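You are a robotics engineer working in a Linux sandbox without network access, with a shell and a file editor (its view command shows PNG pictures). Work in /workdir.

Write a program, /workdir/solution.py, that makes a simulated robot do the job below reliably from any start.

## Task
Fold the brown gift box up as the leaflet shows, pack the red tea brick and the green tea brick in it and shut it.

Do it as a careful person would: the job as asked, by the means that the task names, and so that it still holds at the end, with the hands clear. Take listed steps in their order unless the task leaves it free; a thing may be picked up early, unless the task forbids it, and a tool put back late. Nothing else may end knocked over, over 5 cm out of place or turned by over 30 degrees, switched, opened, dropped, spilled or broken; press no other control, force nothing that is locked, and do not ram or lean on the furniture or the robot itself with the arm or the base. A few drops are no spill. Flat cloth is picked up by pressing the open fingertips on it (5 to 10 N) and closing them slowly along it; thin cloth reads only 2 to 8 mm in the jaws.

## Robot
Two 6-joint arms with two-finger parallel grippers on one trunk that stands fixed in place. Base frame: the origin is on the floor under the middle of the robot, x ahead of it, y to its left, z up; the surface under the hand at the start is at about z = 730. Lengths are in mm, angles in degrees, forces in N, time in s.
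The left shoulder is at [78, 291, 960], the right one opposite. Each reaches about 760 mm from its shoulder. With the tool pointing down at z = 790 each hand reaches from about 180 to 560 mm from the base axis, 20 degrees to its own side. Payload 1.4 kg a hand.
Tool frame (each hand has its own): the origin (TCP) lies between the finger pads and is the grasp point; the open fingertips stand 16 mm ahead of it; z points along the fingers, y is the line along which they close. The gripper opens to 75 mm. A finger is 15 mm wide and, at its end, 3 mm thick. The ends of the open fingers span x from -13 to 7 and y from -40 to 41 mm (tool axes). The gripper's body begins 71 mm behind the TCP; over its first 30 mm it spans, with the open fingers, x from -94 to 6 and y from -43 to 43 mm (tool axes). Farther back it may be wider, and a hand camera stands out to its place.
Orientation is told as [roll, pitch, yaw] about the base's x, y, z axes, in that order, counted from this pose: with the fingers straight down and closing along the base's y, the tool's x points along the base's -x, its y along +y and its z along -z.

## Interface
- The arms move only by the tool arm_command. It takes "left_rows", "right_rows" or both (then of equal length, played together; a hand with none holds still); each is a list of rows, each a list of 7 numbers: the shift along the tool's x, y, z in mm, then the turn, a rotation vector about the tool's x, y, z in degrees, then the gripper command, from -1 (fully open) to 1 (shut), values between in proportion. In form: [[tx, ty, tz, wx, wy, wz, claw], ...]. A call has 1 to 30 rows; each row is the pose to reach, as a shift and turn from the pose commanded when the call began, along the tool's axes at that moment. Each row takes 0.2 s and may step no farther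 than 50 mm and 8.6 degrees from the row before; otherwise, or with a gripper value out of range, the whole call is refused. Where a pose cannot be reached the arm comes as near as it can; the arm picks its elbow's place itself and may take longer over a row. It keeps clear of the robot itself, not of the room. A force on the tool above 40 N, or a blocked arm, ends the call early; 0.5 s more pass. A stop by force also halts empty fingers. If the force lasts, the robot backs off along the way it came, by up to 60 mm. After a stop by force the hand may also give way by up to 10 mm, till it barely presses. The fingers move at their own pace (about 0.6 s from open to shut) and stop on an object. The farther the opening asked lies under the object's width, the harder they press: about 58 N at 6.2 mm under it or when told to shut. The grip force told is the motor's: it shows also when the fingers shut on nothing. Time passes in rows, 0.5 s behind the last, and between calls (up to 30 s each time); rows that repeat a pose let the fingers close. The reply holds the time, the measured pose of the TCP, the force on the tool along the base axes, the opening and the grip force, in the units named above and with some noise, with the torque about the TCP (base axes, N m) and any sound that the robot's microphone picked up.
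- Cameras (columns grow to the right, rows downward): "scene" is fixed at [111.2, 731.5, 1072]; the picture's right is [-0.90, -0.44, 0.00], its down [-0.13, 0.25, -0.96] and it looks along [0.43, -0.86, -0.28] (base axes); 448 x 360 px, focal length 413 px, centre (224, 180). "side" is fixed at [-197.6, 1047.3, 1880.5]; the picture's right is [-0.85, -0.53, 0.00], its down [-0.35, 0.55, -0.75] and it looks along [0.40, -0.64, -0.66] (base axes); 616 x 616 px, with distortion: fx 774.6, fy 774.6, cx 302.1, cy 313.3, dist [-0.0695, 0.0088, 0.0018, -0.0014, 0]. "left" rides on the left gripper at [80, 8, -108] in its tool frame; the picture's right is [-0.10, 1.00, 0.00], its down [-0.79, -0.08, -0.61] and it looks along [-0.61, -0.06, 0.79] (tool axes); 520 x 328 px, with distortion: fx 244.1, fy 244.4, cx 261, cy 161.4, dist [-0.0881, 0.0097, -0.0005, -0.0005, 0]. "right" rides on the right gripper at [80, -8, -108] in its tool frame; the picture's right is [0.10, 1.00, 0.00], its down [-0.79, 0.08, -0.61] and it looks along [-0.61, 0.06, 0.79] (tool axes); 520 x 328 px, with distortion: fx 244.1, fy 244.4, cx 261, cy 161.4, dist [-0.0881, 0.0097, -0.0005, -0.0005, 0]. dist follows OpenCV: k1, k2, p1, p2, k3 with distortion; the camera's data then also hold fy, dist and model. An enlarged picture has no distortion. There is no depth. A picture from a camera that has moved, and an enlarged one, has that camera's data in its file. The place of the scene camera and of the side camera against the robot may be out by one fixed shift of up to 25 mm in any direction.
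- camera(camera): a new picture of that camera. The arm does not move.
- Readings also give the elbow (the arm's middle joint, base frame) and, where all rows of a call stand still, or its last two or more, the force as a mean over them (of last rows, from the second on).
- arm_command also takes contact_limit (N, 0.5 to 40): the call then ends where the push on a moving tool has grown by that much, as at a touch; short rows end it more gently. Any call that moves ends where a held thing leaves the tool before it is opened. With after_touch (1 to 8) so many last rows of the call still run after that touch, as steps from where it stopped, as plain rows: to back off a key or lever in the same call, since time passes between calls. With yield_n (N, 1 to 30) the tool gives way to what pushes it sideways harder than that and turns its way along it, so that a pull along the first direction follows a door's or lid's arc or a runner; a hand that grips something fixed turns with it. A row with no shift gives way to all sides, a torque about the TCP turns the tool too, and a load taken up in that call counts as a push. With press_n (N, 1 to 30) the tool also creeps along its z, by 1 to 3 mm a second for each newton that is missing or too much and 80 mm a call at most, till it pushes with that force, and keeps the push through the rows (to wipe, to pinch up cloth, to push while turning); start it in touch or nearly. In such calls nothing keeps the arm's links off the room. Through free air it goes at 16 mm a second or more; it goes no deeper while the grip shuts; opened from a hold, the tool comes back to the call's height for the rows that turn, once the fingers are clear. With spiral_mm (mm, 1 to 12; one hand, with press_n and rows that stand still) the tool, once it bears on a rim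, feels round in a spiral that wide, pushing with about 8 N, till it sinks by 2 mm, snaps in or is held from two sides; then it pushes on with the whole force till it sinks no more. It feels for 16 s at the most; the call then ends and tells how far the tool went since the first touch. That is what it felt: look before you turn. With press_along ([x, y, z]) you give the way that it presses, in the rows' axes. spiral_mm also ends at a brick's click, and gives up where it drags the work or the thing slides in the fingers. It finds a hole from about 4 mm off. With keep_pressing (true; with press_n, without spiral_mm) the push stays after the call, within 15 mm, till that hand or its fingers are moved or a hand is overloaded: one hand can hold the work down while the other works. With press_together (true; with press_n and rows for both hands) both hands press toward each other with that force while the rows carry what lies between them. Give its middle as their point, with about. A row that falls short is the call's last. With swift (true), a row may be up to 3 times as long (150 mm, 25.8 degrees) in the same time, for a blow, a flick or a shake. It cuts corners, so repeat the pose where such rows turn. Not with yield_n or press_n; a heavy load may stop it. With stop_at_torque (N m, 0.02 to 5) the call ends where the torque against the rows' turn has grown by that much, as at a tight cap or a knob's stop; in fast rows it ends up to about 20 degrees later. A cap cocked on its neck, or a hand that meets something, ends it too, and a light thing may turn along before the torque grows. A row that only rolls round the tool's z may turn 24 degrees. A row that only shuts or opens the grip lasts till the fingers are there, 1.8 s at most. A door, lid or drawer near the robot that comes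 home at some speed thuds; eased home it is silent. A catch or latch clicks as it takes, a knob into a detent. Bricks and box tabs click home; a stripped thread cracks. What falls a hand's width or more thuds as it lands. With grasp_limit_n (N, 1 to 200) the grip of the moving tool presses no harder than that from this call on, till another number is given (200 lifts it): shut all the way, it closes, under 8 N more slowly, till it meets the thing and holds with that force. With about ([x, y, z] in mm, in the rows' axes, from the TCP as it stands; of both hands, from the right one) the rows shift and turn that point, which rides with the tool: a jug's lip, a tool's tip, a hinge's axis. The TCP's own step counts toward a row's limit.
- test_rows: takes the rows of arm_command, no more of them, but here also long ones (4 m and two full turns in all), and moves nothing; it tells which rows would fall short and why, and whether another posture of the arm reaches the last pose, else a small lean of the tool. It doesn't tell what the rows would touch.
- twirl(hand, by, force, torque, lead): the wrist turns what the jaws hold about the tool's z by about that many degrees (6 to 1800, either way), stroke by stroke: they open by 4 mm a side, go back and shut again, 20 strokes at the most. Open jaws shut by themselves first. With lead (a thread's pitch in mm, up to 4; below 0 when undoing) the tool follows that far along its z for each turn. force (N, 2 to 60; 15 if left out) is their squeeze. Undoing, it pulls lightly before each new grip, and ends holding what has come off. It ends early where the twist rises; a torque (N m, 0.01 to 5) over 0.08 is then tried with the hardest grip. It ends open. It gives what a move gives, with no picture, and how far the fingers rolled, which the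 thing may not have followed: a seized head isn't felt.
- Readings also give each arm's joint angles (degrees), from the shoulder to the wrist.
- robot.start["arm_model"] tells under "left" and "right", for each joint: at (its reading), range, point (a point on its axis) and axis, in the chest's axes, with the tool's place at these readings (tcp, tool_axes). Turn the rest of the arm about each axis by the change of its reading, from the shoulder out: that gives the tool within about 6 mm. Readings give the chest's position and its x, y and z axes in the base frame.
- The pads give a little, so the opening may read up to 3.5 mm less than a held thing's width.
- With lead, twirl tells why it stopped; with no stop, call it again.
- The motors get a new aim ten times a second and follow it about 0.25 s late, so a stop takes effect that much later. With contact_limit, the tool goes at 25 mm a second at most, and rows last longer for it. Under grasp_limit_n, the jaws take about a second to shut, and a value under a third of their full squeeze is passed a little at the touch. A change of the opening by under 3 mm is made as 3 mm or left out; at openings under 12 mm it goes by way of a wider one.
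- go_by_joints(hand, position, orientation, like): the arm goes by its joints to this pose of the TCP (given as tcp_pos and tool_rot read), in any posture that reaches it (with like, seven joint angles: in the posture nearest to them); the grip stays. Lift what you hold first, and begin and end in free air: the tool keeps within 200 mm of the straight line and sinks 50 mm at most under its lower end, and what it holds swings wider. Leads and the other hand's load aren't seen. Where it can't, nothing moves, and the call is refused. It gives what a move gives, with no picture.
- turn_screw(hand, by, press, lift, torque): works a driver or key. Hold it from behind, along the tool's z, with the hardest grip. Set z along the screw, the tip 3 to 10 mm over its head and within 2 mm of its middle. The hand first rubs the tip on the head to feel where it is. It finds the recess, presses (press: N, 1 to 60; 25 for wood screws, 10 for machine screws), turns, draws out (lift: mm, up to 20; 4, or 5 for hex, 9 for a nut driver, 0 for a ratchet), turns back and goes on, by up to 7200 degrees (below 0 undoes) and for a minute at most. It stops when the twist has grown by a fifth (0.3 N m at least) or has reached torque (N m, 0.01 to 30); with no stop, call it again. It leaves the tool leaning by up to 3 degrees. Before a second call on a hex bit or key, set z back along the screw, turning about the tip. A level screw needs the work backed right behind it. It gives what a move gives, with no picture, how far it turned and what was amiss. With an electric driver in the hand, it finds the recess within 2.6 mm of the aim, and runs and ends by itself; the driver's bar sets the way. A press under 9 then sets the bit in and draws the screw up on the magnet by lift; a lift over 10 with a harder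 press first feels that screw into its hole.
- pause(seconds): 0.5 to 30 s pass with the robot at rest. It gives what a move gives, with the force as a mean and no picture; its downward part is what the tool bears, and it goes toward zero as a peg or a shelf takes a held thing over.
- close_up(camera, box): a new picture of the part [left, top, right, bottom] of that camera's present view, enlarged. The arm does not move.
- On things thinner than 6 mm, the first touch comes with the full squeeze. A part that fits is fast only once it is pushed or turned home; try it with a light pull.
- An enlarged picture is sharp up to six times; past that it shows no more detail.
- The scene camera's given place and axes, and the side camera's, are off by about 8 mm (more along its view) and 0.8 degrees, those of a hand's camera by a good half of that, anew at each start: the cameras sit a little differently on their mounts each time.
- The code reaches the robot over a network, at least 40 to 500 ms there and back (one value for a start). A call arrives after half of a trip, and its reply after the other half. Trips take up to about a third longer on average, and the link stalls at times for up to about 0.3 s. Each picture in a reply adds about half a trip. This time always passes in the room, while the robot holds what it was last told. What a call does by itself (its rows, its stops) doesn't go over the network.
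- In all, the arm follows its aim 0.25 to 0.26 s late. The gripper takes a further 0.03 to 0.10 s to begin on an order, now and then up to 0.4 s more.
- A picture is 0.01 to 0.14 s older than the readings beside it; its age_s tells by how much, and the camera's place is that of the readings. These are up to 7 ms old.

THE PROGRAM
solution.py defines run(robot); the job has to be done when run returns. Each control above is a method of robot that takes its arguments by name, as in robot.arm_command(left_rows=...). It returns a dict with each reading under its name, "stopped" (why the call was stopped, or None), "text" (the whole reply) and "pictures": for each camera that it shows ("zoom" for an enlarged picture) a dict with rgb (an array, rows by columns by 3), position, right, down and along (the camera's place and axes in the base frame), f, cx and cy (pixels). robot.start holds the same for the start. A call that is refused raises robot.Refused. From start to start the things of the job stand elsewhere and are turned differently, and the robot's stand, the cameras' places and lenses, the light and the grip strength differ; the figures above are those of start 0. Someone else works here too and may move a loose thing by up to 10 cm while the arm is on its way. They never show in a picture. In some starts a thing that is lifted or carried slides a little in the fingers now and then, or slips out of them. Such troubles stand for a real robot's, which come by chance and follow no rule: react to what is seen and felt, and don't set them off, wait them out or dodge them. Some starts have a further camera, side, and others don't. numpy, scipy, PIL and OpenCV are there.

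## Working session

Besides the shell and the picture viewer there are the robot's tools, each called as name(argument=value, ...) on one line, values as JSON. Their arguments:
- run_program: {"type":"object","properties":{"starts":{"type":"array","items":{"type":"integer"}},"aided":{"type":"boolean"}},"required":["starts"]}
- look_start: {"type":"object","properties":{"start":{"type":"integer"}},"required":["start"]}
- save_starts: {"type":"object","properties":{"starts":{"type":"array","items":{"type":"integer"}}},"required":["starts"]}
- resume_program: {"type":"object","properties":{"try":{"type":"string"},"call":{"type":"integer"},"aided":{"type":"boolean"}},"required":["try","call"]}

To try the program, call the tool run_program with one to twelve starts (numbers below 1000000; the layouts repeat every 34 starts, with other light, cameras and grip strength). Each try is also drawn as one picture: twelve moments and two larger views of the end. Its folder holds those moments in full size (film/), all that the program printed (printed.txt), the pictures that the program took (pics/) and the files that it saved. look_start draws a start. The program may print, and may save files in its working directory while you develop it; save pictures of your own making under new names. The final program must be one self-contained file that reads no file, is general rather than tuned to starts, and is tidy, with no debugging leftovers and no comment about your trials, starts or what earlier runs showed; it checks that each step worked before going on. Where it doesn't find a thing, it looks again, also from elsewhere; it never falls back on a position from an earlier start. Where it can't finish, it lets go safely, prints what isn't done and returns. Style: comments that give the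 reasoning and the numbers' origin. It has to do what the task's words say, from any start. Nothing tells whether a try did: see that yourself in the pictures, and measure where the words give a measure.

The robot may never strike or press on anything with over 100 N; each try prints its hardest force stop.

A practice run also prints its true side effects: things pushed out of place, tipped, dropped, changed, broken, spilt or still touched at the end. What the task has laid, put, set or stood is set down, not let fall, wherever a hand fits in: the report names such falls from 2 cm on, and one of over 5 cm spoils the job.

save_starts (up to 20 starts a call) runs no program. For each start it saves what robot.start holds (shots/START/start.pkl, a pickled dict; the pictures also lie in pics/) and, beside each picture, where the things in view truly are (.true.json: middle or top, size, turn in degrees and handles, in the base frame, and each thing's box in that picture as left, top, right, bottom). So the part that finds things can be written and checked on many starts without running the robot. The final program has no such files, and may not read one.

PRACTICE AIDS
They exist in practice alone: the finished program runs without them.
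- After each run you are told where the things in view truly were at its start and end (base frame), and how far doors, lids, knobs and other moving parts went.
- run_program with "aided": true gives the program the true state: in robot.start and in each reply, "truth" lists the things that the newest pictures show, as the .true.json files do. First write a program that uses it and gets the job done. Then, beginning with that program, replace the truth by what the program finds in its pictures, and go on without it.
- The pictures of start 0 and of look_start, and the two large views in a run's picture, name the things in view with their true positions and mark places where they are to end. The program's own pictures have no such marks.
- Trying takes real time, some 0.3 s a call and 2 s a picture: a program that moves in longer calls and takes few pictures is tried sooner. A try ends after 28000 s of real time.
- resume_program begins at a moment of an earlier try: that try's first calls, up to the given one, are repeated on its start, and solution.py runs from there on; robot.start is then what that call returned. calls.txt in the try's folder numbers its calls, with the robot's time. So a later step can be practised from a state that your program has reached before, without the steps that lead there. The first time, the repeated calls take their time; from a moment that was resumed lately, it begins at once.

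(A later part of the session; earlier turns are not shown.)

```bash
cd /workdir; sed -n 280,535p src/f_work.py
```

```text
class Ear(Work):
    """Grips an ear by its faces and twists it round its crease. A push would only bend the side inward."""
    IN = 62  # from this angle on, the rising wall pushes the ear farther in rather than jamming on it

    def __init__(self, side, end):
        s, e = SIGN[side], 1 if end == 'back' else -1
        self.FAR = 148 if end == 'back' else 140
        self.name, self.side = f'{side} {end} ear', side + ' side'
        self.corner, self.out, self.inward = vec(63.2 * e, 81.5 * s, 0), e * X, -s * Y
        self.holds = holding_stances((190, -40 * s), -25 * s) + holding_stances((0, -33 * s), -90 * s, end == 'back')
        passes = (0, 60), (0, 17), (50, 17), (100, 17), (self.FAR, 17), (90, 60)
        self.stances = [Stance([self.at(angle, fin, lean, z) for angle, z in passes], 20, abs(lean) / 4 + (fin < 0),
                               grasp=(fin, lean)) for fin, lean in ((1, 0), (1, -10), (1, 10), (-1, -5), (-1, -14))]

    def at(self, angle, fin, lean, z):
        """The tool pose on the ear at `angle`; fin is 1 if the fingers' fin points away from the crease."""
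        way = cos(angle) * self.out + sin(angle) * self.inward
        axes = np.c_[-fin * way, np.cross(Z, fin * way), -Z] @ rot(Y, lean)
        return tool_at(self.corner + (30 if fin > 0 else 39) * way + z * Z, axes)

    def do(self):
        rig, world = self.rig, self.world

        def at(angle, z=17):
            return self.placed(self.at(angle, *self.stance.grasp, z))

        self.hold_down(26)
        first = max(world.angle(self.name), 0) / 2
        rig.travel(self.hand, at(first, 60), 54)
        rig.look(self.hand)
        self.go(at(first), step=12)
        self.grip_card(50)
        self.go(*map(at, np.linspace(first, self.FAR, 22)), turn=8, hold=3)
        st('ear far', f1(self.tool()[:3, 3] - (inv(world.box()) @ at(self.FAR))[:3, 3]))
        rig.wait(5)
        if not rig.has_card(self.hand):
            raise Again('the ear has slipped out')
        world.expect(self.name, 80, 4)
        world.loosen(Tracker.BOX, 3, 1.5)
        self.go(*map(at, np.linspace(self.FAR, 80, 9)), (at(80), 24), at(80), at(80), at(80, 60),
                step=15, turn=8.2, loose=True, grasp_limit_n=200)
        rig.look(self.hand)
        self.let_up()
        st('ear done')
        if world.angle(self.name) < self.IN:
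            raise Again('the ear has sprung back')


FRONT = planar(-66.6, 0, -90)


def front_shapes(*angles):
    return [dict(zip(('front wall', 'wall top', 'inner wall'), shape)) for shape in itertools.product(*angles)]


class FrontEdge(Panel):
    """Pinches the inner wall's edge off the table, so that a finger gets under it."""
    inside, roll = 2, 27  # the inner fingertip stands on the narrow wall top

    def __init__(self):
        super().__init__('inner wall', [planar(-112.3, 0, -90)], 37.4)
        for stance in self.stances:  # the finger's fin must pass between the ears
            stance.crease.frame = stance.crease.frame @ planar(-15 * stance.crease.flip, 0, 0)

    def passes(self, crease):
        return [crease.tool(5, 0, self.roll, 22), crease.tool(5, 0, 0, 22), crease.tool(0, 70, 0)]

    def do(self):
        for _ in range(6):
            self.approach(self.pinch)
            if self.pinch():
                return
        raise Again('the inner wall does not come off the table')


class FrontUp(Panel):
    """Ploughs under the raised edge, lifts the front wall, and creases the fold at its top.

    Rolled over uncreased, that fold gives too late: the inner wall ends too high for its slots.
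    """

    def __init__(self):
        super().__init__('front wall', [FRONT], 83.1)
        for stance in self.stances:
            stance.crease.frame = stance.crease.frame @ planar(-12 * stance.crease.flip, 0, 0)
        self.holds = holding_stances((35, 25), 0) + holding_stances((35, -25), 0)
        self.shapes = front_shapes((0, 14, 30, 45), (0, 25, 54), (0, 14))

    def passes(self, crease):
        return [crease.tool(y, z, self.BITE - 90, -18) for y, z in ((-95, 3), (-95, 30), (-35, 55))] + [
            crease.tool(-39, 3, 20), crease.tool(-32, 80, 0)]

    def creased(self):
        """Uncreased, the two folds rest at 35 degrees together at the most; creased, at 60 or more."""
        return self.world.angle('wall top') + self.world.angle('inner wall') > 50

    def lift(self):
        """Takes the edge between the jaws and bends the front wall up. Returns the height that the table reads."""
        rig, crease, roll, width, table = self.rig, self.stance.crease, self.BITE - 90, 36, vec(0, 0)
        edge = carry(inv(FRONT) @ panel_frames(self.world.angles())['inner wall'], (-149.7, 0, 0))[1:]
        first = np.degrees(np.arctan2(edge[1], -edge[0]))

        def under(angle, reach, force=0):
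            return self.placed(crease.tool(*(on_panel(angle, reach) + table), roll, -width / 2), force * X)

        if edge[1] < 3:
            rig.done.discard('inner wall')
            raise Again('the inner wall lies flat')
        if edge[1] < 25:  # the lower pad's end goes in half way between the table and the edge
            table, gap = self.feel_table(width), max(0.45 * first - 1, 0.5)
            self.go(under(gap + 2, 94), under(gap, 92), step=4)
            offset = rig.settle(self.hand, under(gap, 92))
            self.go(shifted(under(gap, 74), offset), shifted(under(gap + 8, 68), offset), step=4, hold=0)
        else:
            self.go(*[self.placed(crease.tool(*(edge + out * vec(sin(roll), cos(roll))), roll)) for out in (25, -12)], step=8)
        st('ploughed', f1(edge))
        self.go(*[under(angle, 64, angle / 16) for angle in np.linspace(min(first + 8, 72), 72, 6)], step=8, hold=5)
        st('raised')
        return table[1]

    def crease_top(self, table):
        """The inner fingertip lays the front wall flat again while the outer finger folds the rest up against it.

        The outer fingertip stands on the table, so that the inner one cannot slide down the sloping wall.
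        """
        rig, crease = self.rig, self.stance.crease

        def astride(y, roll, width, force):
            return self.placed(crease.tool(y, CARD + table, roll, -width / 2), -force * Z), width

        def clamped(roll, force=15):
            return self.placed(crease.tool(-38, CARD + table, roll), -force * Z)

        self.go(astride(-57, -35, 32, 0), step=7, hold=0, loose=True)
        st('deep', f1(crease.where(self.tool(), rig.width(self.hand) / 2) - (0, table)))
        self.go(astride(-57, -24, 29, 7), astride(-57, -12, 27, 13), astride(-57, 0, 26, 18), step=4, turn=3, hold=2, loose=True)
        st('bent', f1(crease.where(self.tool(), rig.width(self.hand) / 2) - (0, table)))
        self.go(astride(-52, 0, 21, 17), astride(-47, 0, 16, 16), (clamped(0), 0), step=3, hold=5, loose=True, grasp_limit_n=45)
        st('clamped', f1(crease.where(self.tool()) - (0, table)))
        held = rig.has_card(self.hand)
        if held:
            self.go(clamped(20), turn=4, hold=15, loose=True)
            st('creased', f1(crease.where(self.tool()) - (0, table)))
        for name, angle in front_shapes([16], [54 if held else 25], [14])[0].items():
            self.world.expect(name, angle, 6 if held else 14)
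        self.go(*[clamped(-12, 4)] * held, (clamped(-12, 4), 36), clamped(-12, 4),
                *[self.placed(crease.tool(*tip)) for tip in ((-34, 25, -5), (-30, 80, 0))], step=12, loose=True, grasp_limit_n=200)

    def do(self):
        self.hold_down(22)
        self.rig.travel(self.hand, self.lower_pad((-105, 30), 36), 36, clear=25)
        self.rig.look(self.hand, self.shapes)
        if not self.creased():
            self.crease_top(self.lift())
            self.rig.look(self.hand, self.shapes)
        self.let_up()
        st('front up')
        if not self.creased():
            raise Again('the fold at the top of the front wall is not creased')


class FrontRoll(Work):
    """Stands the front wall up with the outer finger and rolls the inner wall down with the inner one."""
    name = 'tabs'
    LEAN, WIDE = -42, 64
    clicks = 0  # how many had been heard when the wall was last seen down

    def __init__(self):
        creases = [Crease(FRONT, flip, lean) for flip in (1, -1) for lean in (0, -10, 10, -20, 20)]
        self.stances = [Stance([self.behind(c, 10, 20), self.behind(c, 90)] + [self.over(c, 55), self.at(c, 100)[0], c.tool(4, 3, 0)],
                               45, abs(c.lean) / 4, crease=c) for c in creases]
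        self.holds = holding_stances((45, 30), 0) + holding_stances((45, -30), 0)
        self.shapes = front_shapes([90], [85], [95]) + front_shapes((52, 32, 14), (48, 25), (62, 38, 14))

    def behind(self, crease, angle, back=0):
        """The pose with the outer finger behind the top of the front wall."""
        tip = on_panel(angle, 31, -1.4) if angle > 90 + self.LEAN else (
            on_panel(angle, 39, -1.4) + 8 * vec(-sin(self.LEAN), -cos(self.LEAN)))
        return crease.tool(tip[0] - back, max(tip[1], 2.5), self.LEAN, -self.WIDE / 2)

    @staticmethod
    def over(crease, width):
        """The pose from which the inner fingertip comes down on the inner wall's face, past its edge."""
        return crease.tool(-1.4, 34, -53, -width / 2)

    @staticmethod
    def at(crease, turn):
        """Pose and opening with the inner wall turned so far from straight up, the front wall upright."""
        top = min(turn - 12, 88)
        y, z = (vec(0, 40.4) + 6.7 * vec(sin(top), cos(top)) + np.interp(turn, (90, 135), (25, 30)) * vec(sin(turn), cos(turn))
                + CARD / 2 * vec(-cos(turn), sin(turn)))
        roll = np.interp(turn, (62, 90, 135), (-42, -27, -6))
        width = (y + CARD / 2) / cos(roll)
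        return crease.tool(y, z, roll, width / 2), width

    def clicked(self):
        """Each of the two tabs clicks as it goes in, and again if it comes out."""
        return (self.rig.clicks - self.clicks) % 4 == 2

    def roll(self, felt):
        """The outer finger holds the wall against the ears with 15 N; the inner one folds the inner wall down."""
        rig, crease, stop = self.rig, self.stance.crease, 15

        def outer():
            return crease.where(self.tool(), -rig.width(self.hand) / 2)

        def pushing(M, force):
            return self.placed(shifted(M, felt), force)

        def at(turn):
            M, width = self.at(crease, turn)
            return pushing(M, (np.interp(turn, (62, 95, 150), (stop - 2, 8, 6)), 0, -np.interp(turn, (62, 95, 180), (0, 6, 3)))), width

        angles = np.linspace(self.world.angle('front wall'), 90, 9)
        self.go(*[pushing(self.behind(crease, angle), stop * angle / 90 * X) for angle in angles], step=6, hold=4)
        st('stood', stop, f1(outer()), f1(felt))
        self.go(*[(pushing(self.over(crease, width), stop * X), width) for width in (self.WIDE, 55, 47, 47)], step=4, turn=3, hold=0)
        st('over', f1(crease.where(self.tool(), rig.width(self.hand) / 2)), f1(outer()))
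        self.go(at(62), step=4, turn=3, hold=1, loose=True)
        st('ready', f1(crease.where(self.tool(), rig.width(self.hand) / 2)), f1(outer()))
        for first in (65, 105):
            self.go(*map(at, np.linspace(first, first + 30, 6)), step=4, turn=3, hold=0, loose=True)
            st(f'turn{first + 30}', f1(crease.where(self.tool(), rig.width(self.hand) / 2)), f1(outer()))

    def lock(self, felt):
        """A hard squeeze brings the tabs over their slots, but its friction holds them up. So the grip eases
        and the pads wipe down the wall."""
        crease = self.stance.crease

        def down(width, above, force=0):
            return self.placed(shifted(crease.tool(-1.4, CARD + above, 0, -width / 2), felt), (6, 0, -force))

        self.go((down(30, 2, 4), 30), step=3, loose=True)
        st('down')
        for limit in (14, 24, 8):
            self.go(down(30, 6), (down(26, 6), 0), down(9, 6), step=2.5, hold=5, loose=True, grasp_limit_n=45)
            st('squeezed', f1(crease.where(self.tool())))
            self.go(down(9, 0, 24), step=2.5, hold=4, loose=True, grasp_limit_n=limit)
            st('wiped', f1(crease.where(self.tool())))
            if self.clicked():
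                break
            self.go((down(18, 3), 18), (down(30, 6), 30), step=6, loose=True, grasp_limit_n=200)
        self.go((self.placed(crease.tool(3, 10, 0)), 40), hold=2, loose=True, grasp_limit_n=200)
        st('opened')
        self.go(self.placed(crease.tool(3, 60, 0)), step=15, loose=True)

    def do(self):
        rig, world, crease = self.rig, self.world, self.stance.crease
        self.hold_down(22)
        rig.travel(self.hand, self.placed(crease.tool(-58, 60, self.LEAN, -self.WIDE / 2)), self.WIDE)
        rig.look(self.hand, self.shapes)
        if world.angle('front wall') < 80:
            self.clicks = rig.clicks
        felt = self.touch(crease.tool(-54, 2, self.LEAN, -self.WIDE / 2)) * Z
        self.roll(felt)
        self.lock(felt)
```

```bash
cd /workdir; cat src/d_rig.py src/g_pack.py
```

```text
# ---------------------------------------------------------------- moving and looking
PLATFORM = (vec(-200, -400, 865), vec(165, 400, 925))  # the slab that carries the arms
REST = {hand: tool_at((290, 430 * SIGN[hand], 880), rot(Z, 15 * SIGN[hand]) @ DOWN) for hand in HANDS}
OPEN = 75.0
PATIENCE = 3000  # s; about twice what the job takes


class Stuck(Exception):
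    """The job cannot go on."""


    """A piece of work has gone wrong: the hands back off, look, and plan it anew."""


def rows_between(here, goal, step, turn):
    """Poses from here to goal, at most `step` mm and `turn` degrees apart."""
    count = max(np.linalg.norm(goal[:3, 3] - here[:3, 3]) / step,
                np.degrees(np.linalg.norm(rotvec(here[:3, :3].T @ goal[:3, :3]))) / turn, 1)
    return [between(here, goal, t) for t in np.linspace(0, 1, int(np.ceil(count)) + 1)[1:]]


def room_gap(balls, far):
    """Least gap of each posture to the robot's platform and to the leaflet, which leans back from x = far."""
    platform = np.linalg.norm(np.maximum(np.maximum(PLATFORM[0] - balls, balls - PLATFORM[1]), 0), axis=-1)
    leaflet = (far - balls[..., 0]) * cos(20) + (balls[..., 2] - TABLE) * sin(20)
    return (np.minimum(platform, leaflet) - RADII).min(-1)


class Rig:
    """The robot, moved by true poses: the tracker's error estimates are taken out of each command."""

    def __init__(self, robot):
        self.robot, self.reply, self.world = robot, robot.start, Tracker()
        self.command = {hand: self.read(hand) for hand in HANDS}
        self.opening = {hand: self.width(hand) for hand in HANDS}
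        self.wanted, self.looked_from = dict(self.command), dict(self.command)
        self.mount = dict.fromkeys(HANDS)
        self.lower = {hand: 2.5 for hand in HANDS}  # how much sooner the fingertips touch down than pictures tell
        self.tint, self.near, self.far, self.clicks, self.done = {}, 200.0, 620.0, 0, set()
        self.deadline = robot.start['time'] + PATIENCE

    def read(self, hand):
        turn = Rotation.from_euler('xyz', self.reply[hand + '_tool_rot'], degrees=True).as_matrix()
        return pose(turn @ DOWN, self.reply[hand + '_tcp_pos'])

    def true(self, hand, M=None):
        M = self.read(hand) if M is None else M
        R, d = self.world.error(hand)
        return pose(R @ M[:3, :3], M[:3, 3] + d - self.lower[hand] * Z)

    def told(self, hand, M):
        R, d = self.world.error(hand)
        return pose(R.T @ M[:3, :3], M[:3, 3] - d + self.lower[hand] * Z)

    def aim(self, hand):
        return self.true(hand, self.command[hand])

    def width(self, hand):
        return self.reply[hand + '_gripper_width']

    def force(self, hand):
        return vec(*self.reply.get(hand + '_mean force', self.reply[hand + '_ft_force']))

    def balls(self, hand):
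        return arm_balls(hand, self.true(hand), self.width(hand))[1]

    def play(self, hand, path, loose=False, beside=None, **options):
        """Plays a list of (pose to command, opening).

        With `loose` the hand holds nothing, so it goes on where the robot thinks that it has lost something.
        `beside` is a true pose to which the other hand moves meanwhile.
        """
        other, ramp, stops = OTHER[hand], 5, 0
        if beside is not None:
            self.wanted[other], ramp = self.told(other, beside), min(len(path), 30)
        while path:
            part = {hand: path[:30]}
            if self.wanted[other] is not self.command[other]:  # also after a stop, which takes its press away
                part[other] = [(between(self.command[other], self.wanted[other], min(1, (i + 1) / ramp)),
                                self.opening[other]) for i in range(max(ramp, len(part[hand])))]
                part[hand] += part[hand][-1:] * (ramp - len(part[hand]))
            rows = {arm + '_rows': [self._row(arm, *step) for step in steps] for arm, steps in part.items()}
            try:
                self.note(self.robot.arm_command(**rows, **options))
            except self.robot.Refused as refusal:
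                raise Again(str(refusal))
            why = re.search(r'(?:stopped in|as the arm can:) row (\d+).*', self.reply['text'])
            if not (why or self.reply['stopped']):
                self.command[hand], self.opening[hand] = part[hand][-1]
                self.command[other], self.wanted[hand] = self.wanted[other], self.command[hand]
                path = path[30:]
                continue
            done, stops = min(int(why[1]) if why else 1, len(path)), stops + 1
            why = why[0] if why else str(self.reply['stopped'])
            self.command = {arm: self.read(arm) for arm in HANDS}
            self.wanted[hand], self.opening[hand] = self.command[hand], path[done - 1][1]
            short = re.search(r'short by ([\d.]+) mm and ([\d.]+) deg', why)
            if stops > 6 or not (short and max(map(float, short.groups())) < 6 or loose and 'left the tool' in why):
                self.wanted = dict(self.command)
                raise Again(why)
            if short and done == len(path):
                return
            goal, opening = path[min(done, len(path) - 1)]
            path = [(M, opening) for M in rows_between(self.command[hand], goal, 12, 6)] + path[done + 1:]

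    def _row(self, hand, M, opening):
        M = inv(self.command[hand]) @ M
        claw = float(np.clip(1 - 2 * opening / OPEN, -1, 1))
        return [*M[:3, 3].tolist(), *np.degrees(rotvec(M[:3, :3])).tolist(), claw]

    def listen(self, reply):
        self.clicks += sum(line.count('click') for line in reply['text'].split('\n') if line.startswith('heard'))
        return reply

    def note(self, reply):
        self.reply = self.listen(reply)

    def wait(self, seconds):
        self.note(self.robot.pause(seconds=seconds))

    def go(self, hand, *way, step=25, turn=6, hold=1, **options):
        """Straight moves through true poses, each alone or paired with a jaw opening; step and turn per row."""
        here, opening, path = self.command[hand], self.opening[hand], []
        for goal in way:
            goal, opening = goal if isinstance(goal, tuple) else (goal, opening)
            goal = self.told(hand, goal)
            path += [(M, opening) for M in rows_between(here, goal, step, turn)]
            here = goal
        self.play(hand, path + path[-1:] * hold, **options)

    def grip(self, hand, opening, limit=200, rows=4):
        self.go(hand, (self.aim(hand), opening), hold=rows, grasp_limit_n=limit)

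    def has_card(self, hand):
        """The pads give, so one layer of card reads about 2 mm; more, and it lies at a slant."""
        return 1.0 < self.width(hand) < 4.5

    def settle(self, hand, M, offset=(0, 0, 0), push=(0, 0, 0)):
        """Friction leaves the arm short of its aim. Makes that up and returns the offset that it took."""
        offset = vec(*offset)
        for _ in range(2):
            short = M[:3, 3] - self.true(hand)[:3, 3]
            if np.linalg.norm(short) < 0.8:
                break
            offset = np.clip(offset + 0.8 * short, -12, 12)
            self.go(hand, shifted(loaded(hand, M, push), offset), step=4)
        return offset

    def _route(self, hand, goal, clear):
        """A way by the joints, with the shoulder lifting the arm over what stands on the table."""
        start, end = solve_arm(hand, self.command[hand])[0], solve_arm(hand, goal)[0]
        t = np.linspace(0, 1, 61)
        onward, arch = np.clip((t - 0.1) / 0.8, 0, 1), np.clip(np.minimum(t, 1 - t) / 0.2, 0, 1)
        other, card, best = self.balls(OTHER[hand]), cKDTree(self.world.rim()[0]), None
        for lift in range(0, 36, 5):
            joints = start + np.outer(onward, end - start) - np.outer(arch, vec(0, lift, 0, 0, 0, 0))
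            poses = np.array([forward(hand, q)[0] for q in joints])
            balls = arm_balls(hand, poses, OPEN)[1]
            height = (balls[..., 2] - RADII).min(-1) - TABLE
            floor = np.minimum(clear, np.interp(t, (0, 0.2, 0.8, 1), (height[0] - 2, clear, clear, height[-1] - 2)))
            gaps = np.min([room_gap(balls, self.far), gap_between(balls, other), (card.query(balls)[0] - RADII).min(-1)], 0)
            margin = min((height - floor).min(), (gaps - min(15, gaps[0] - 2, gaps[-1] - 2)).min())
            if best is None or margin > best[0]:
                best = margin, poses
            if margin >= 0:
                break
        return best

    def travel(self, hand, M, opening=None, clear=60):
        """Takes the hand through free air to M, `clear` mm above the table on the way."""
        opening = self.opening[hand] if opening is None else opening
        goal = self.told(hand, M)
        margin, poses = self._route(hand, goal, clear)
        log('  route', hand, round(margin)) if margin < 0 else 0
        path, last = [], self.command[hand]
        for this, ahead in zip(poses, poses[1:]):
            turn = np.degrees(np.linalg.norm(rotvec(last[:3, :3].T @ ahead[:3, :3])))
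            if turn > 8.3 or np.linalg.norm(ahead[:3, 3] - last[:3, 3]) > 40:
                path.append(this)
                last = this
        way = [(self.true(hand, this), opening) for this in path] + [(M, opening)]
        self.go(hand, *way, step=45, turn=8.4, hold=2)

    def rest(self, hand):
        if np.linalg.norm(self.command[hand][:3, 3] - REST[hand][:3, 3]) > 40:
            self.travel(hand, REST[hand], OPEN)

    def back_off(self, hand):
        """Lets go and draws the hand back along its fingers, where nothing can be in their way."""
        here = self.true(hand)
        if here[2, 3] < TABLE + 150:
            opening = min(self.width(hand) + 14, OPEN) if self.width(hand) > 1 else 0
            with suppress(Again):
                self.go(hand, (here, opening), hold=3, loose=True, grasp_limit_n=200)
            with suppress(Again):
                self.go(hand, shifted(here, 10 * Z - 55 * here[:3, 2]), step=10, loose=True)

    def picture(self, viewer):
        picture = Picture(self.listen(self.robot.camera(camera=viewer))['pictures'][viewer], viewer)
        if viewer in HANDS:
            tool, before = self.read(viewer), self.looked_from[viewer]
            picture.place, picture.pivot = picture.place @ self.mount[viewer], tool[:3, 3]
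            picture.hide_fingers(tool, self.width(viewer))
            # The hand's error changes with its posture, by some mm and a degree or two at most.
            mm = np.linalg.norm(tool[:3, 3] - before[:3, 3])
            deg = np.degrees(np.linalg.norm(rotvec(before[:3, :3].T @ tool[:3, :3])))
            self.world.loosen(Tracker.VIEWER[viewer], min(0.5 + mm / 80 + deg / 25, 4), min(0.2 + deg / 60, 1.5))
            self.looked_from[viewer] = tool
        for hand in HANDS:
            if hand != viewer:
                picture.hide_balls(self.world.camera(picture), self.balls(hand))
        if viewer not in self.tint:
            self.tint[viewer] = picture.table_tint()
        picture.sort_colours(self.tint[viewer])
        self.last_picture = picture
        return picture

    def calibrate(self, hand):
        """Finds how the hand's camera sits on its mount, from the fingertips that it sees. Returns a score."""
        picture = Picture(self.robot.close_up(camera=hand, box=[150, 70, 370, 209])['pictures']['zoom'], hand)
        tool, score = fit_fingertips(picture, self.read(hand), self.width(hand))
        return inv(picture.place) @ self.read(hand) @ inv(tool), score

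    def look(self, viewer, shapes=()):
        """Brings the tracker up to date from one picture; `shapes` are other crease angles that the box may have."""
        picture, was = self.picture(viewer), self.world.box()
        met = self.world.follow(picture, shapes)
        moved = inv(was) @ self.world.box()
        if met <= Tracker.LOST or np.linalg.norm(moved[:2, 3]) > 25 or abs(heading(moved)) > 12:
            raise Again('the box is not where it was')
        self.world.check_ears(picture)
        return met


# ---------------------------------------------------------------- the bricks
BRICK_HAND = {'red': 'left', 'green': 'right'}
GRASPS = [Stance([tool_at((0, 0, z), rot(Y, lean) @ DOWN) for z in (7, 70)], OPEN, abs(lean) / 5)
          for lean in (0, -12, 12, -24, 24)]
SURE, ROUGH = 5, 16  # a sighting's greatest doubt to grasp by it, and to go for a closer look
BRICK_RIM = np.array([(x, y, 0) for x in (-42, -21, 0, 21, 42) for y in (-24, 24)], float)


def sightings(rig, pictures, colour):
    """(doubt, pose) for each blob of the brick's colour. The leaflet's drawings lie beyond `far`.

    The doubt is the outline's misfit in mm, and one more for each 100 mm that the camera stands aside.
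    """
    found = []
    for picture in pictures:
        camera = rig.world.camera(picture)
        for M, misfit in (fit_brick(picture, camera, hull, TABLE + 1) for hull in picture.bricks[colour]):
            if 120 < M[0, 3] < rig.far:
                found.append((misfit + np.linalg.norm((M - camera)[:2, 3]) / 100, M))
    log('  brick', colour, [(f0(M[:2, 3]), round(heading(M)), round(float(doubt), 1)) for doubt, M in found])
    return found


def best_sighting(found, most=SURE):
    doubt, M = min(found, key=lambda sighting: sighting[0], default=(np.inf, None))
    return M if doubt < most else None


def see_brick(rig, hand, colour):
    return best_sighting(sightings(rig, [rig.picture(hand)], colour))


def find_brick(rig, colour):
    """Looks for a brick from high above, over one part of the table after the other."""
    hand, found = BRICK_HAND[colour], []
    for x, y, turn in ((290, 300, 0), (290, 420, 25), (360, 140, -20), (380, 300, 0), (290, 150, -20), (230, 300, 0)):
        rig.travel(hand, tool_at((x, y * SIGN[hand], 960), rot(Z, turn * SIGN[hand]) @ DOWN), OPEN)
        found += sightings(rig, [rig.picture(hand), rig.picture('scene')], colour)
        if best_sighting(found) is not None:
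            break
    if best_sighting(found, ROUGH) is None:
        raise Stuck(f'the {colour} brick is not in sight')
    return best_sighting(found, ROUGH)


def bring_brick(rig, colour, plan, arrive=lambda place: place):
    """Carries a brick along the way that plan(brick) gives with the grasp, and sets it down at arrive(its end)."""
    hand = BRICK_HAND[colour]
    for attempt in range(8):
        if rig.bricks[colour] is None:
            rig.bricks[colour] = find_brick(rig, colour)
        grasp, way = plan(rig.bricks[colour])
        rig.bricks[colour] = None
        rig.travel(hand, way[0] @ grasp.poses[1], OPEN)
        found = sightings(rig, [rig.picture(hand)], colour)
        seen, rig.bricks[colour] = best_sighting(found), best_sighting(found, ROUGH if attempt % 2 == 0 else SURE)
        if seen is None:
            continue
        if abs(wrap(heading(seen) - heading(way[0]))) > 90:
            seen = seen @ HALF_TURN
        if np.linalg.norm(seen[:2, 3] - way[0][:2, 3]) > 25 or abs(wrap(heading(seen) - heading(way[0]))) > 15:
            continue
        rig.go(hand, seen @ shifted(grasp.poses[0], 28 * Z), seen @ grasp.poses[0], step=12)
        rig.grip(hand, 0, 35)
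        st('brick gripped')
        held = inv(seen) @ rig.true(hand)

        def holding():
            return abs(rig.width(hand) - BRICK[1]) < 6

        def set_down(place):
            goal = place @ held
            rig.go(hand, shifted(goal, (rig.aim(hand)[2, 3] - goal[2, 3]) * Z), shifted(goal, 8 * Z), step=10, hold=0)
            rig.go(hand, shifted(goal, -3 * Z), step=3, hold=2)
            st('set down')
            rig.bricks[colour] = place if holding() else None

        rig.bricks[colour] = None
        try:
            if holding():
                rig.go(hand, *(way[1:-1] @ held), step=25, turn=8)
            if holding():
                set_down(arrive(way[-1]))
        except Again as trouble:
            log('  brick trouble', trouble)
            if holding():  # it is taken back the way it came
                nearest = np.linalg.norm((way[:-1] @ held - rig.true(hand))[:, :2, 3], axis=1).argmin()
                rig.go(hand, *(way[max(nearest, 1):0:-1] @ held), step=20, turn=8)
                set_down(seen)
                raise
        here = rig.true(hand)
        rig.go(hand, (here, 60), here, here, shifted(here, 70 * Z), loose=True, grasp_limit_n=200)
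        if rig.bricks[colour] is not None:
            return
        log('  lost the brick')
        rig.bricks[colour] = see_brick(rig, hand, colour)
    raise Stuck(f'the {colour} brick cannot be carried')


def brick_way(start, corners, goal, height):
    """Brick poses from start by way of the corners to goal. It has turned before it is half way."""
    points = np.array([start[:2, 3], *corners, goal[:2, 3]])
    gone = np.r_[0, np.cumsum(np.linalg.norm(np.diff(points, axis=0), axis=1))]
    poses = []
    for t in np.linspace(0, 1, 25):
        x, y = (np.interp(t * gone[-1], gone, points[:, i]) for i in (0, 1))
        poses.append(pose(between(start, goal, min(1, 3 * t))[:3, :3], (x, y, TABLE + height(x, y))))
    return np.array([start, *poses, goal]), gone[-1]


class Park(Work):
    """Sets a brick aside, so that the box can be turned and the hands can lean beside it."""

    def __init__(self, colour):
        self.name, self.colour, self.hands, self.stances = f'room where the {colour} brick lay', colour, (BRICK_HAND[colour],), ()

    def plan(self, brick):
        rig, found = self.rig, []
        goal = planar(np.clip(400, rig.near + 60, rig.far - 60), 440 * SIGN[self.hand], 20 * SIGN[self.hand], TABLE)
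        for start, end in itertools.product((brick, brick @ HALF_TURN), (goal, goal @ HALF_TURN)):
            way = brick_way(start, [], end, lambda x, y: 14)[0]
            turn = abs(wrap(heading(end) - heading(start)))
            found += [(margins(self.hand, grasp, way[::3], rig.far)[0].min() - turn / 90, grasp, way) for grasp in GRASPS]
        return max(found, key=lambda option: option[0])[1:]

    def do(self):
        bring_brick(self.rig, self.colour, self.plan)


class Pack(Work):
    """Sets a brick down in its half of the box, lengthwise from front to back."""

    def __init__(self, colour):
        self.name, self.colour, self.hands = colour + ' tea brick', colour, (BRICK_HAND[colour],)
        self.stances = []
        # With its fin toward the raised lid, the hand must lean away from it to clear the wings.
        for turn, grasp in ((180, GRASPS[0]), (0, GRASPS[1]), (0, GRASPS[3])):
            place = planar(2, 33 * SIGN[self.hands[0]], turn, CARD)
            self.stances.append(Stance(place @ grasp.poses, 55, grasp.cost, place=place, grasp=grasp))

    def suits(self, boxes, rig):
        """The raised lid must not stand between the brick and its place."""
        brick = rig.bricks[self.colour]
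        brick = REST[self.hands[0]] if brick is None else brick
        return ((brick[:3, 3] - boxes[..., :3, 3]) * boxes[..., :3, 0]).sum(-1) < 60

    def plan(self, brick):
        """The best grasp and way into the box. It keeps low, so that a brick that slips doesn't fall far."""
        rig, box = self.rig, self.world.box()
        card, other, found = cKDTree(self.world.rim()[0]), rig.balls(OTHER[self.hand]), []

        def low(x, y):
            x, y, _ = carry(inv(box), (x, y, 0))
            return np.interp(max(abs(x) - 67, abs(y) - 82), (65, 110), (49, 14))

        routes = [[], [(-130, 0)]] + [corners for y in (150, -150) for corners in ([(0, y)], [(230, y), (0, y)])]
        for stance, start, corners in itertools.product(self.stances, (brick, brick @ HALF_TURN), routes):
            way, length = brick_way(start, [carry(box, (*c, 0))[:2] for c in corners], box @ stance.place, low)
            margin, balls = margins(self.hand, Stance(stance.grasp.poses[:1], 55), way, rig.far)
            rim = BRICK_RIM @ np.swapaxes(way[2:-1, :3, :3], 1, 2) + way[2:-1, None, :3, 3]
            gaps = ((card.query(balls[1:-1])[0] - RADII).min() / 2, gap_between(balls[:, 0], other).min() / 2,
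                    2 * card.query(rim)[0].min(), (way[:, 0, 3].min() - rig.near + 20) / 4)
            found.append((min(margin.min(), *gaps, 8) - length / 200 - stance.cost / 2, stance.grasp, way, corners))
        best = max(found, key=lambda option: option[0])
        log('  pack plan', round(best[0], 1), best[3:])
        return best[1:3]

    def arrive(self, place):
        """Into the box the brick goes by a fresh look."""
        in_box = inv(self.world.box()) @ place
        self.rig.look(self.hand)
        return self.world.box() @ in_box

    def do(self):
        rig, world = self.rig, self.world
        for _ in range(3):
            bring_brick(rig, self.colour, self.plan, self.arrive)
            rig.look(self.hand)
            seen = best_sighting(sightings(rig, [rig.last_picture], self.colour))
            st('packed')
            if seen is None:  # the walls or the fingers hide too much of it; it was let go on the base
                return
            rig.bricks[self.colour] = seen
            rim = carry(inv(world.box()) @ seen, BRICK_RIM) * (1, SIGN[self.hand], 1)
            if -56 < rim[:, 0].min() and rim[:, 0].max() < 64 and 0 < rim[:, 1].min() and rim[:, 1].max() < 73:
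                return
        raise Stuck(f'the {self.name} does not lie in its place')
```

```bash
cd /workdir; cat src/h_job.py src/e_plan.py dev/dbg.py
```

```text
# ---------------------------------------------------------------- the job
LOOKOUTS = (290, 190, 980), (290, 330, 960), (360, 140, 980)


def overlook(rig, headings, shapes=()):
    """Finds the box from high above, with all three cameras. Returns their pictures."""
    for x, y, z in LOOKOUTS:
        for hand in HANDS:
            rig.travel(hand, tool_at((x, y * SIGN[hand], z), rot(Z, -15 * SIGN[hand]) @ DOWN), OPEN)
        for hand in HANDS:
            if rig.mount[hand] is None:
                rig.mount[hand], score = rig.calibrate(hand)
                log('cal', hand, '%.2f' % score, f1(rig.mount[hand][:3, 3]))
        pictures = [rig.picture(viewer) for viewer in ('scene', *HANDS)]
        met = rig.world.find(pictures, headings)
        if shapes:
            met = np.mean([rig.world.follow(picture, shapes) for picture in pictures])
        st('overlook', f'{met:.2f}', f1(rig.world.x[:3]), *[f'{ab(n)}={a:.0f}' for n, a in rig.world.angles().items() if abs(a) > 2])
        if met > 0.5:
            for picture in pictures[1:]:
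                rig.world.check_ears(picture)
            return pictures
    raise Stuck('the box is not in sight')


def survey(rig):
    """Finds the blank and the bricks. The blank lies on the table and clear of the leaflet, which tells the room."""
    rig.world.x[:2] = 420, 0
    pictures = overlook(rig, range(0, 360, 8))
    corners = carry(rig.world.box(), box_corners({}))
    rig.near, rig.far = corners[:, 0].min(), corners[:, 0].max() + 10
    rig.bricks = {colour: best_sighting(sightings(rig, pictures, colour), ROUGH) for colour in BRICK_HAND}
    st('found', round(rig.near), round(rig.far))


def move_box(rig, handle, goal):
    for _ in range(4):
        left, legs = min((handle.legs(way, rig.far) for way in ways_to(rig, goal)), key=lambda plan: (plan[0], len(plan[1])))
        if not legs:
            return
        hand, stance, way = legs[0]
        log('move', hand, len(way), f0(goal[:2, 3]), round(heading(goal)))
        rig.rest(OTHER[hand])
        handle.start(rig, hand, stance, None)
        handle.do(way)
        if len(legs) == 1:
            return


def still_to_do(rig, steps):
    """The steps with their unfinished works. An ear that has been knocked back is folded again."""
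    for side, (end, wall) in itertools.product(HANDS, (('front', 'tabs'), ('back', 'back wall'))):
        if wall not in rig.done and rig.world.angle(f'{side} {end} ear') < Ear.IN:
            rig.done.discard(f'{side} {end} ear')
    return [left for left in ([work for work in step if work.name not in rig.done] for step in steps) if left]


def work_through(rig, all_steps):
    """Does the steps in their order; within a step, whichever work the arms reach best comes first."""
    failures, failed, moves = Counter(), None, 0
    while rig.reply['time'] < rig.deadline:
        work = failed
        try:
            if failed:
                for hand in failed.hand, OTHER[failed.hand]:
                    rig.back_off(hand)
                overlook(rig, heading(rig.world.box()) + np.arange(-64, 65, 8), failed.shapes)
                failed = None
                mark('recovered')
            steps, box = still_to_do(rig, all_steps), rig.world.box()
            if not steps:
                return
            (margin, hand, stance, hold), work = max(
                ((choose(work, box, rig.far), work) for work in steps[0]),
                key=lambda found: found[0][0] - 99 * (not found[1].suits(box, rig)))
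            sides = [side for side in HANDS if side + ' side' in rig.done]
            if sides and moves < 3 and (margin < work.least or not work.suits(box, rig)):
                work, moves = Handle(sides), moves + 1
                move_box(rig, work, best_station(rig, steps, work))
                mark('moved')
                continue
            log('WORK', work.name, hand, round(margin))
            if margin < -5:
                raise Stuck(f'the {work.name} is out of reach')
            work.start(rig, hand, stance, hold)
            for arm in HANDS:
                rig.rest(arm)
            work.do()
            rig.done.add(work.name)
            moves = 0
            mark(work.name)
        except Again as trouble:
            st('AGAIN', work.name, str(trouble)[:90])
            failed, moves = work, 0
            failures[work.name] += 1
            if failures[work.name] > 4:
                raise Stuck(f'{work.name}: {trouble}')
            for stance in (work.stance, work.hold):  # another way to stand may do better
                if stance:
                    stance.cost += 1.5
    raise Stuck('the job has taken far too long')


def job():
    """The leaflet's steps, with the bricks set aside first and packed before the lid is shut."""
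    return [[Park(colour) for colour in BRICK_HAND], [side_work(side) for side in HANDS],
            [Ear(side, 'front') for side in HANDS], [FrontEdge()], [FrontUp()], [FrontRoll()],
            [Ear(side, 'back') for side in HANDS], [wing_work(side) for side in HANDS] + [flap_work()],
            [BackUp()], [Pack(colour) for colour in BRICK_HAND], [Shut()]]


def run(robot):
    rig, steps = Rig(robot), job()
    try:
        survey(rig)
        work_through(rig, steps)
    except (Stuck, Again) as trouble:
        log('STUCK', trouble)
        for hand in HANDS:
            rig.back_off(hand)
        print(f'Stopped: {trouble}. Not done:', ', '.join(work.name for step in still_to_do(rig, steps) for work in step))
    for hand in HANDS:
        with suppress(Again):
            rig.rest(hand)
    st('END')


# ---------------------------------------------------------------- choosing how to stand
GOOD, ENOUGH = 7, 4  # margins for choosing a new place for the box, and for leaving it where it lies


class Stance:
    """One way to do a piece of work: its settings, and the tool poses (box frame) that it passes."""

    def __init__(self, poses, width, cost=0.0, **settings):
        self.poses, self.width, self.cost = np.array(poses), width, cost
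        self.__dict__.update(settings)


def margins(hand, stance, boxes, far):
    """For each box pose, how far the stance keeps from joint limits (degrees) and from the room (mm)."""
    slack, balls = arm_balls(hand, boxes[:, None] @ stance.poses, stance.width)
    return np.minimum(np.minimum(slack, room_gap(balls, far) / 2).min(1), 15) - stance.cost, balls


def choose(work, box, far):
    """The best (margin, hand, stance, stance of the holding hand) for the box where it lies."""
    def ranked(stances, hand):
        found = [(*margins(hand, stance, box[None], far), stance) for stance in stances]
        return sorted(((m[0], hand, stance, balls[0]) for m, balls, stance in found), key=lambda f: -f[0])

    if not work.stances:  # it does not depend on where the box lies
        return 15, work.hands[0], None, None
    workers = sorted(sum((ranked(work.stances, hand) for hand in work.hands), []), key=lambda f: -f[0])
    if not work.holds:
        return (*workers[0][:3], None)
    holders, best = {hand: ranked(work.holds, hand) for hand in HANDS}, (-999, *workers[0][1:3], work.holds[0])
    for margin, hand, stance, balls in workers:
        for held, _, hold, hold_balls in holders[OTHER[hand]]:
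            if min(margin, held) <= max(best[0], -5):
                break
            both = min(margin, held, work.gap(balls, hold_balls) / 2 - stance.cost - hold.cost)
            if both > best[0]:
                best = both, hand, stance, hold
    return best


def stations(rig):
    """Box poses on a grid at which the box, as folded now, keeps within the room that the blank had."""
    boxes = np.array([planar(x, y, turn, TABLE) for x in range(320, 521, 10)
                      for y in range(-160, 161, 40) for turn in range(0, 360, 15)])
    P = box_corners(rig.world.angles()) @ np.swapaxes(boxes[:, :3, :3], 1, 2) + boxes[:, None, :3, 3]
    return boxes[(P[..., 0].max(1) < rig.far - 12) & (P[..., 0].min(1) > rig.near - 70) & (boxes[:, 0, 3] > rig.near + 50)
                 & (abs(P[..., 1]).max(1) < 345)]


def promise(work, boxes, rig):
    """Like choose's margin for many box poses at once, but without the gap between the two arms."""
    def best(hand, stances, among):
        found = np.full(len(boxes), -99.0)
        for stance in stances:
            slack = solve_arm(hand, boxes[among, None] @ stance.poses)[1].min(1)
            better = np.flatnonzero(among)[np.minimum(slack, 15) - stance.cost > np.maximum(found[among], 0)]
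            found[better] = np.maximum(found[better], margins(hand, stance, boxes[better], rig.far)[0])
        return found

    each = {hand: best(hand, work.stances, work.suits(boxes, rig)) for hand in work.hands}
    if work.holds:
        each = {hand: np.minimum(found, best(OTHER[hand], work.holds[::1 + len(work.holds) // 40], found > 0)) for hand, found in each.items()}
    return np.max(list(each.values()), 0)


def best_station(rig, steps, handle):
    """The place for the box at which the arms can do most of the next steps, each a list of works."""
    boxes, here = stations(rig), rig.world.box()
    boxes = boxes[promise(handle, boxes, rig) > ENOUGH + 1]
    turn = abs(wrap(np.degrees(np.arctan2(boxes[:, 1, 0], boxes[:, 0, 0])) - heading(here)))
    effort = turn / 60 + np.linalg.norm(boxes[:, :2, 3] - here[:2, 3], axis=1) / 200

    def scores(among, rate):
        score, going = -effort[among], np.ones(len(among), bool)
        for index, step in enumerate(steps):
            found = np.full((len(step), len(among)), -99.0)
            found[:, going] = [rate(work, boxes[among[going]]) for work in step]
            if index == 0:
                score += np.minimum(found.max(0), max(GOOD, step[0].least) + 4) * 4
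            score += np.where(found > GOOD, np.minimum(found, GOOD + 5), 0).sum(0)
            going &= (found > GOOD).all(0)
            if not going.any():
                break
        return score

    def in_full(work, boxes):
        return [choose(work, box, rig.far)[0] if work.suits(box, rig) else -99 for box in boxes]

    likely = np.argsort(-scores(np.arange(len(boxes)), lambda work, boxes: promise(work, boxes, rig)))[:40]
    return boxes[likely[scores(likely, in_full).argmax()]]


def ways_to(rig, goal):
    """Rows of box poses from where it lies to goal, turning about its middle and keeping off the leaflet.

    The first is the straight one; the others swing out toward the robot's middle, or turn the long way round.
    """
    here, corners = rig.world.box(), box_corners(rig.world.angles())
    middle = pose(p=(corners.min(0) + corners.max(0)) / 2 * (1, 1, 0))
    limit = max(rig.far - 12, carry(here, corners)[:, 0].max())
    start, end, turn = (here @ middle)[:2, 3], (goal @ middle)[:2, 3], wrap(heading(goal) - heading(here))
    for turn, swing in itertools.product((turn, turn - np.copysign(360, turn))[:1 + (abs(turn) > 100)], (0, 1)):
        out = swing * (vec(410, 0) - (start + end) / 2)
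        way = [planar(*(start + t * (end - start) + np.sin(np.pi * t) * out), heading(here) + t * turn, TABLE) @ inv(middle)
               for t in np.linspace(0, 1, 21)]
        yield np.array([shifted(box, -X * max(0, carry(box, corners)[:, 0].max() - limit)) for box in way])


# ---- development harness
import pickle, copy, sys, os, time, resource
WALL = float(open('/workdir/dev/wall.txt').read())
LOG = open('log.txt', 'a')
def log(*a):
    print(*a, file=LOG); LOG.flush()
f1 = lambda v: '[' + ' '.join('%.1f' % x for x in v) + ']'
f0 = lambda v: '[' + ' '.join('%.0f' % x for x in v) + ']'
ab = lambda k: ''.join(w[0] for w in k.split()).upper() if k != 'lid' else 'LID'
T0 = time.time()
class Dev:
    truth = {}; calls = 0; rig = None; saved = []; shown = {}
class OutOfTime(Exception): pass
class Proxy:
    def __init__(s, robot):
        s._r = robot; s.start = robot.start; s.Refused = robot.Refused; s.note(robot.start)
    def note(s, r):
        for t in r.get('truth', []): Dev.truth[t['name'].replace('brown gift box', 'box').replace('box ', '')] = t
        if 'left_tcp_pos' in r:
            extra = [l[:160] for l in r['text'].split('\n') if l and not l.startswith(('time', 'left_', 'right_', 'chest', 'left joints', 'right joints')) and 'as much as was asked' not in l and 'stops so far' not in l]
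            if extra and Dev.calls: log('  #', Dev.calls, extra)
        return r
    def __getattr__(s, name):
        def call(**k):
            if time.time() > WALL: log('WALL', Dev.calls); raise OutOfTime()
            r = getattr(s._r, name)(**k); Dev.calls += 1
            return s.note(r)
        return call
def st(tag, *more):
    rig = Dev.rig; w = rig.world; tr = Dev.truth; s = ''
    for h in HANDS:
        if rig.read(h)[2, 3] < 830 and abs(rig.read(h)[1, 3]) < 410 or rig.width(h) < 70:
            s += f" {h[0]}:F{f0(w.box()[:3, :3].T @ rig.force(h))} w{rig.width(h)} g{rig.reply[h + '_grasp_force']:.0f}"
    if 'box' in tr:
        b = tr['box']; now = {k: t['now'] for k, t in tr.items() if 'now' in t}
        s += f" B{f0(b['centre'][:2])}{wrap(b['yaw'] + 90):.0f}{' tilt%d' % b['tilt'] if b['tilt'] else ''}"
        s += ''.join(f" {ab(k)}={a:.0f}" for k, a in now.items() if abs(a - Dev.shown.get(k, 0)) > 0.7); Dev.shown.update({k: a for k, a in now.items() if abs(a - Dev.shown.get(k, 0)) > 0.7})
    log(f"{tag} c{Dev.calls} t{rig.reply['time']:.0f}" + s, *more)
def snap(v): Dev.rig.robot.camera(camera=v)
_look = Rig.look
def look(self, viewer, *a, **k):
    w = self.world; tr = Dev.truth; met = -1
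    try:
        met = _look(self, viewer, *a, **k)
    finally:
        off = ''.join(f" {ab(n)}={w.angle(n):.0f}/{tr[n]['now']:.0f}" for n in HINGES if n in tr and abs(w.angle(n) - tr[n]['now']) > 4)
        log(f"  look {viewer} c{Dev.calls} met{met:.2f} box{f1(w.x[:3])} err{f1(w.x[Tracker.VIEWER[viewer]])}{off}")
    return met
Rig.look = look
_picture = Rig.picture
def picture(self, viewer):
    p = _picture(self, viewer); os.makedirs('seen', exist_ok=True)
    pickle.dump(dict(x=self.world.x, P=self.world.P, tint=self.tint[viewer], place=p.place, pivot=p.pivot, hidden=np.packbits(p.hidden), viewer=viewer, truth=Dev.truth), open(f'seen_{Dev.calls:04d}.pkl', 'wb'))
    return p
Rig.picture = picture
def mark(name, **more):
    """a moment that a later try can resume from"""
    rig = Dev.rig
    Dev.saved.append(dict(name=name, calls=Dev.calls, time=rig.reply['time'], truth=dict(Dev.truth), x=rig.world.x.copy(), P=rig.world.P.copy(), more=more,
                          rig=copy.deepcopy({k: v for k, v in rig.__dict__.items() if k not in ('robot', 'world', 'last_picture')})))
    pickle.dump(Dev.saved, open('marks.pkl', 'wb')); log(f'== mark {name} call {Dev.calls} t{rig.reply["time"]:.0f} wall{time.time() - T0:.0f} cpu{time.process_time():.0f} mb{resource.getrusage(0).ru_maxrss >> 10}')
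def begin(robot):
    """the rig, fresh or as it was at the mark of an earlier try that this try resumes; and that mark's name"""
    import glob
    rig = Dev.rig = _Rig.__new__(_Rig)
    t = robot.start.get('time', 0)
    if t:
        for f in sorted(glob.glob('/workdir/runs/*/marks.pkl'), reverse=True):
            marks = pickle.load(open(f, 'rb'))
            hit = [i for i, m in enumerate(marks) if abs(m['time'] - t) < 1.0 and np.allclose(m['rig']['reply']['left_tcp_pos'] + m['rig']['reply']['right_tcp_pos'], robot.start['left_tcp_pos'] + robot.start['right_tcp_pos'], atol=3)]
            if hit:
                m = marks[hit[-1]]; Dev.saved = marks[:hit[-1] + 1]; Dev.truth.update(m['truth']); rig.__init__(Proxy(robot)); Dev.calls = m['calls']
                rig.__dict__.update(copy.deepcopy(m['rig'])); rig.world.x, rig.world.P = m['x'].copy(), m['P'].copy(); rig.wanted = dict(rig.command); Dev.shown.clear()
                log('resumed', f, m['name']); return rig, m['name']
        raise RuntimeError('no mark at %s' % t)
    rig.__init__(Proxy(robot))
    return rig, None

_run, _Rig = run, Rig
def run(robot):
    global Rig, survey
    rig, at = begin(robot)
    Rig = lambda robot: rig
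    if at:
        survey = lambda rig: None; rig.done = set(rig.done); rig.deadline = robot.start['time'] + PATIENCE
    try: _run(robot)
    except OutOfTime: pass
```

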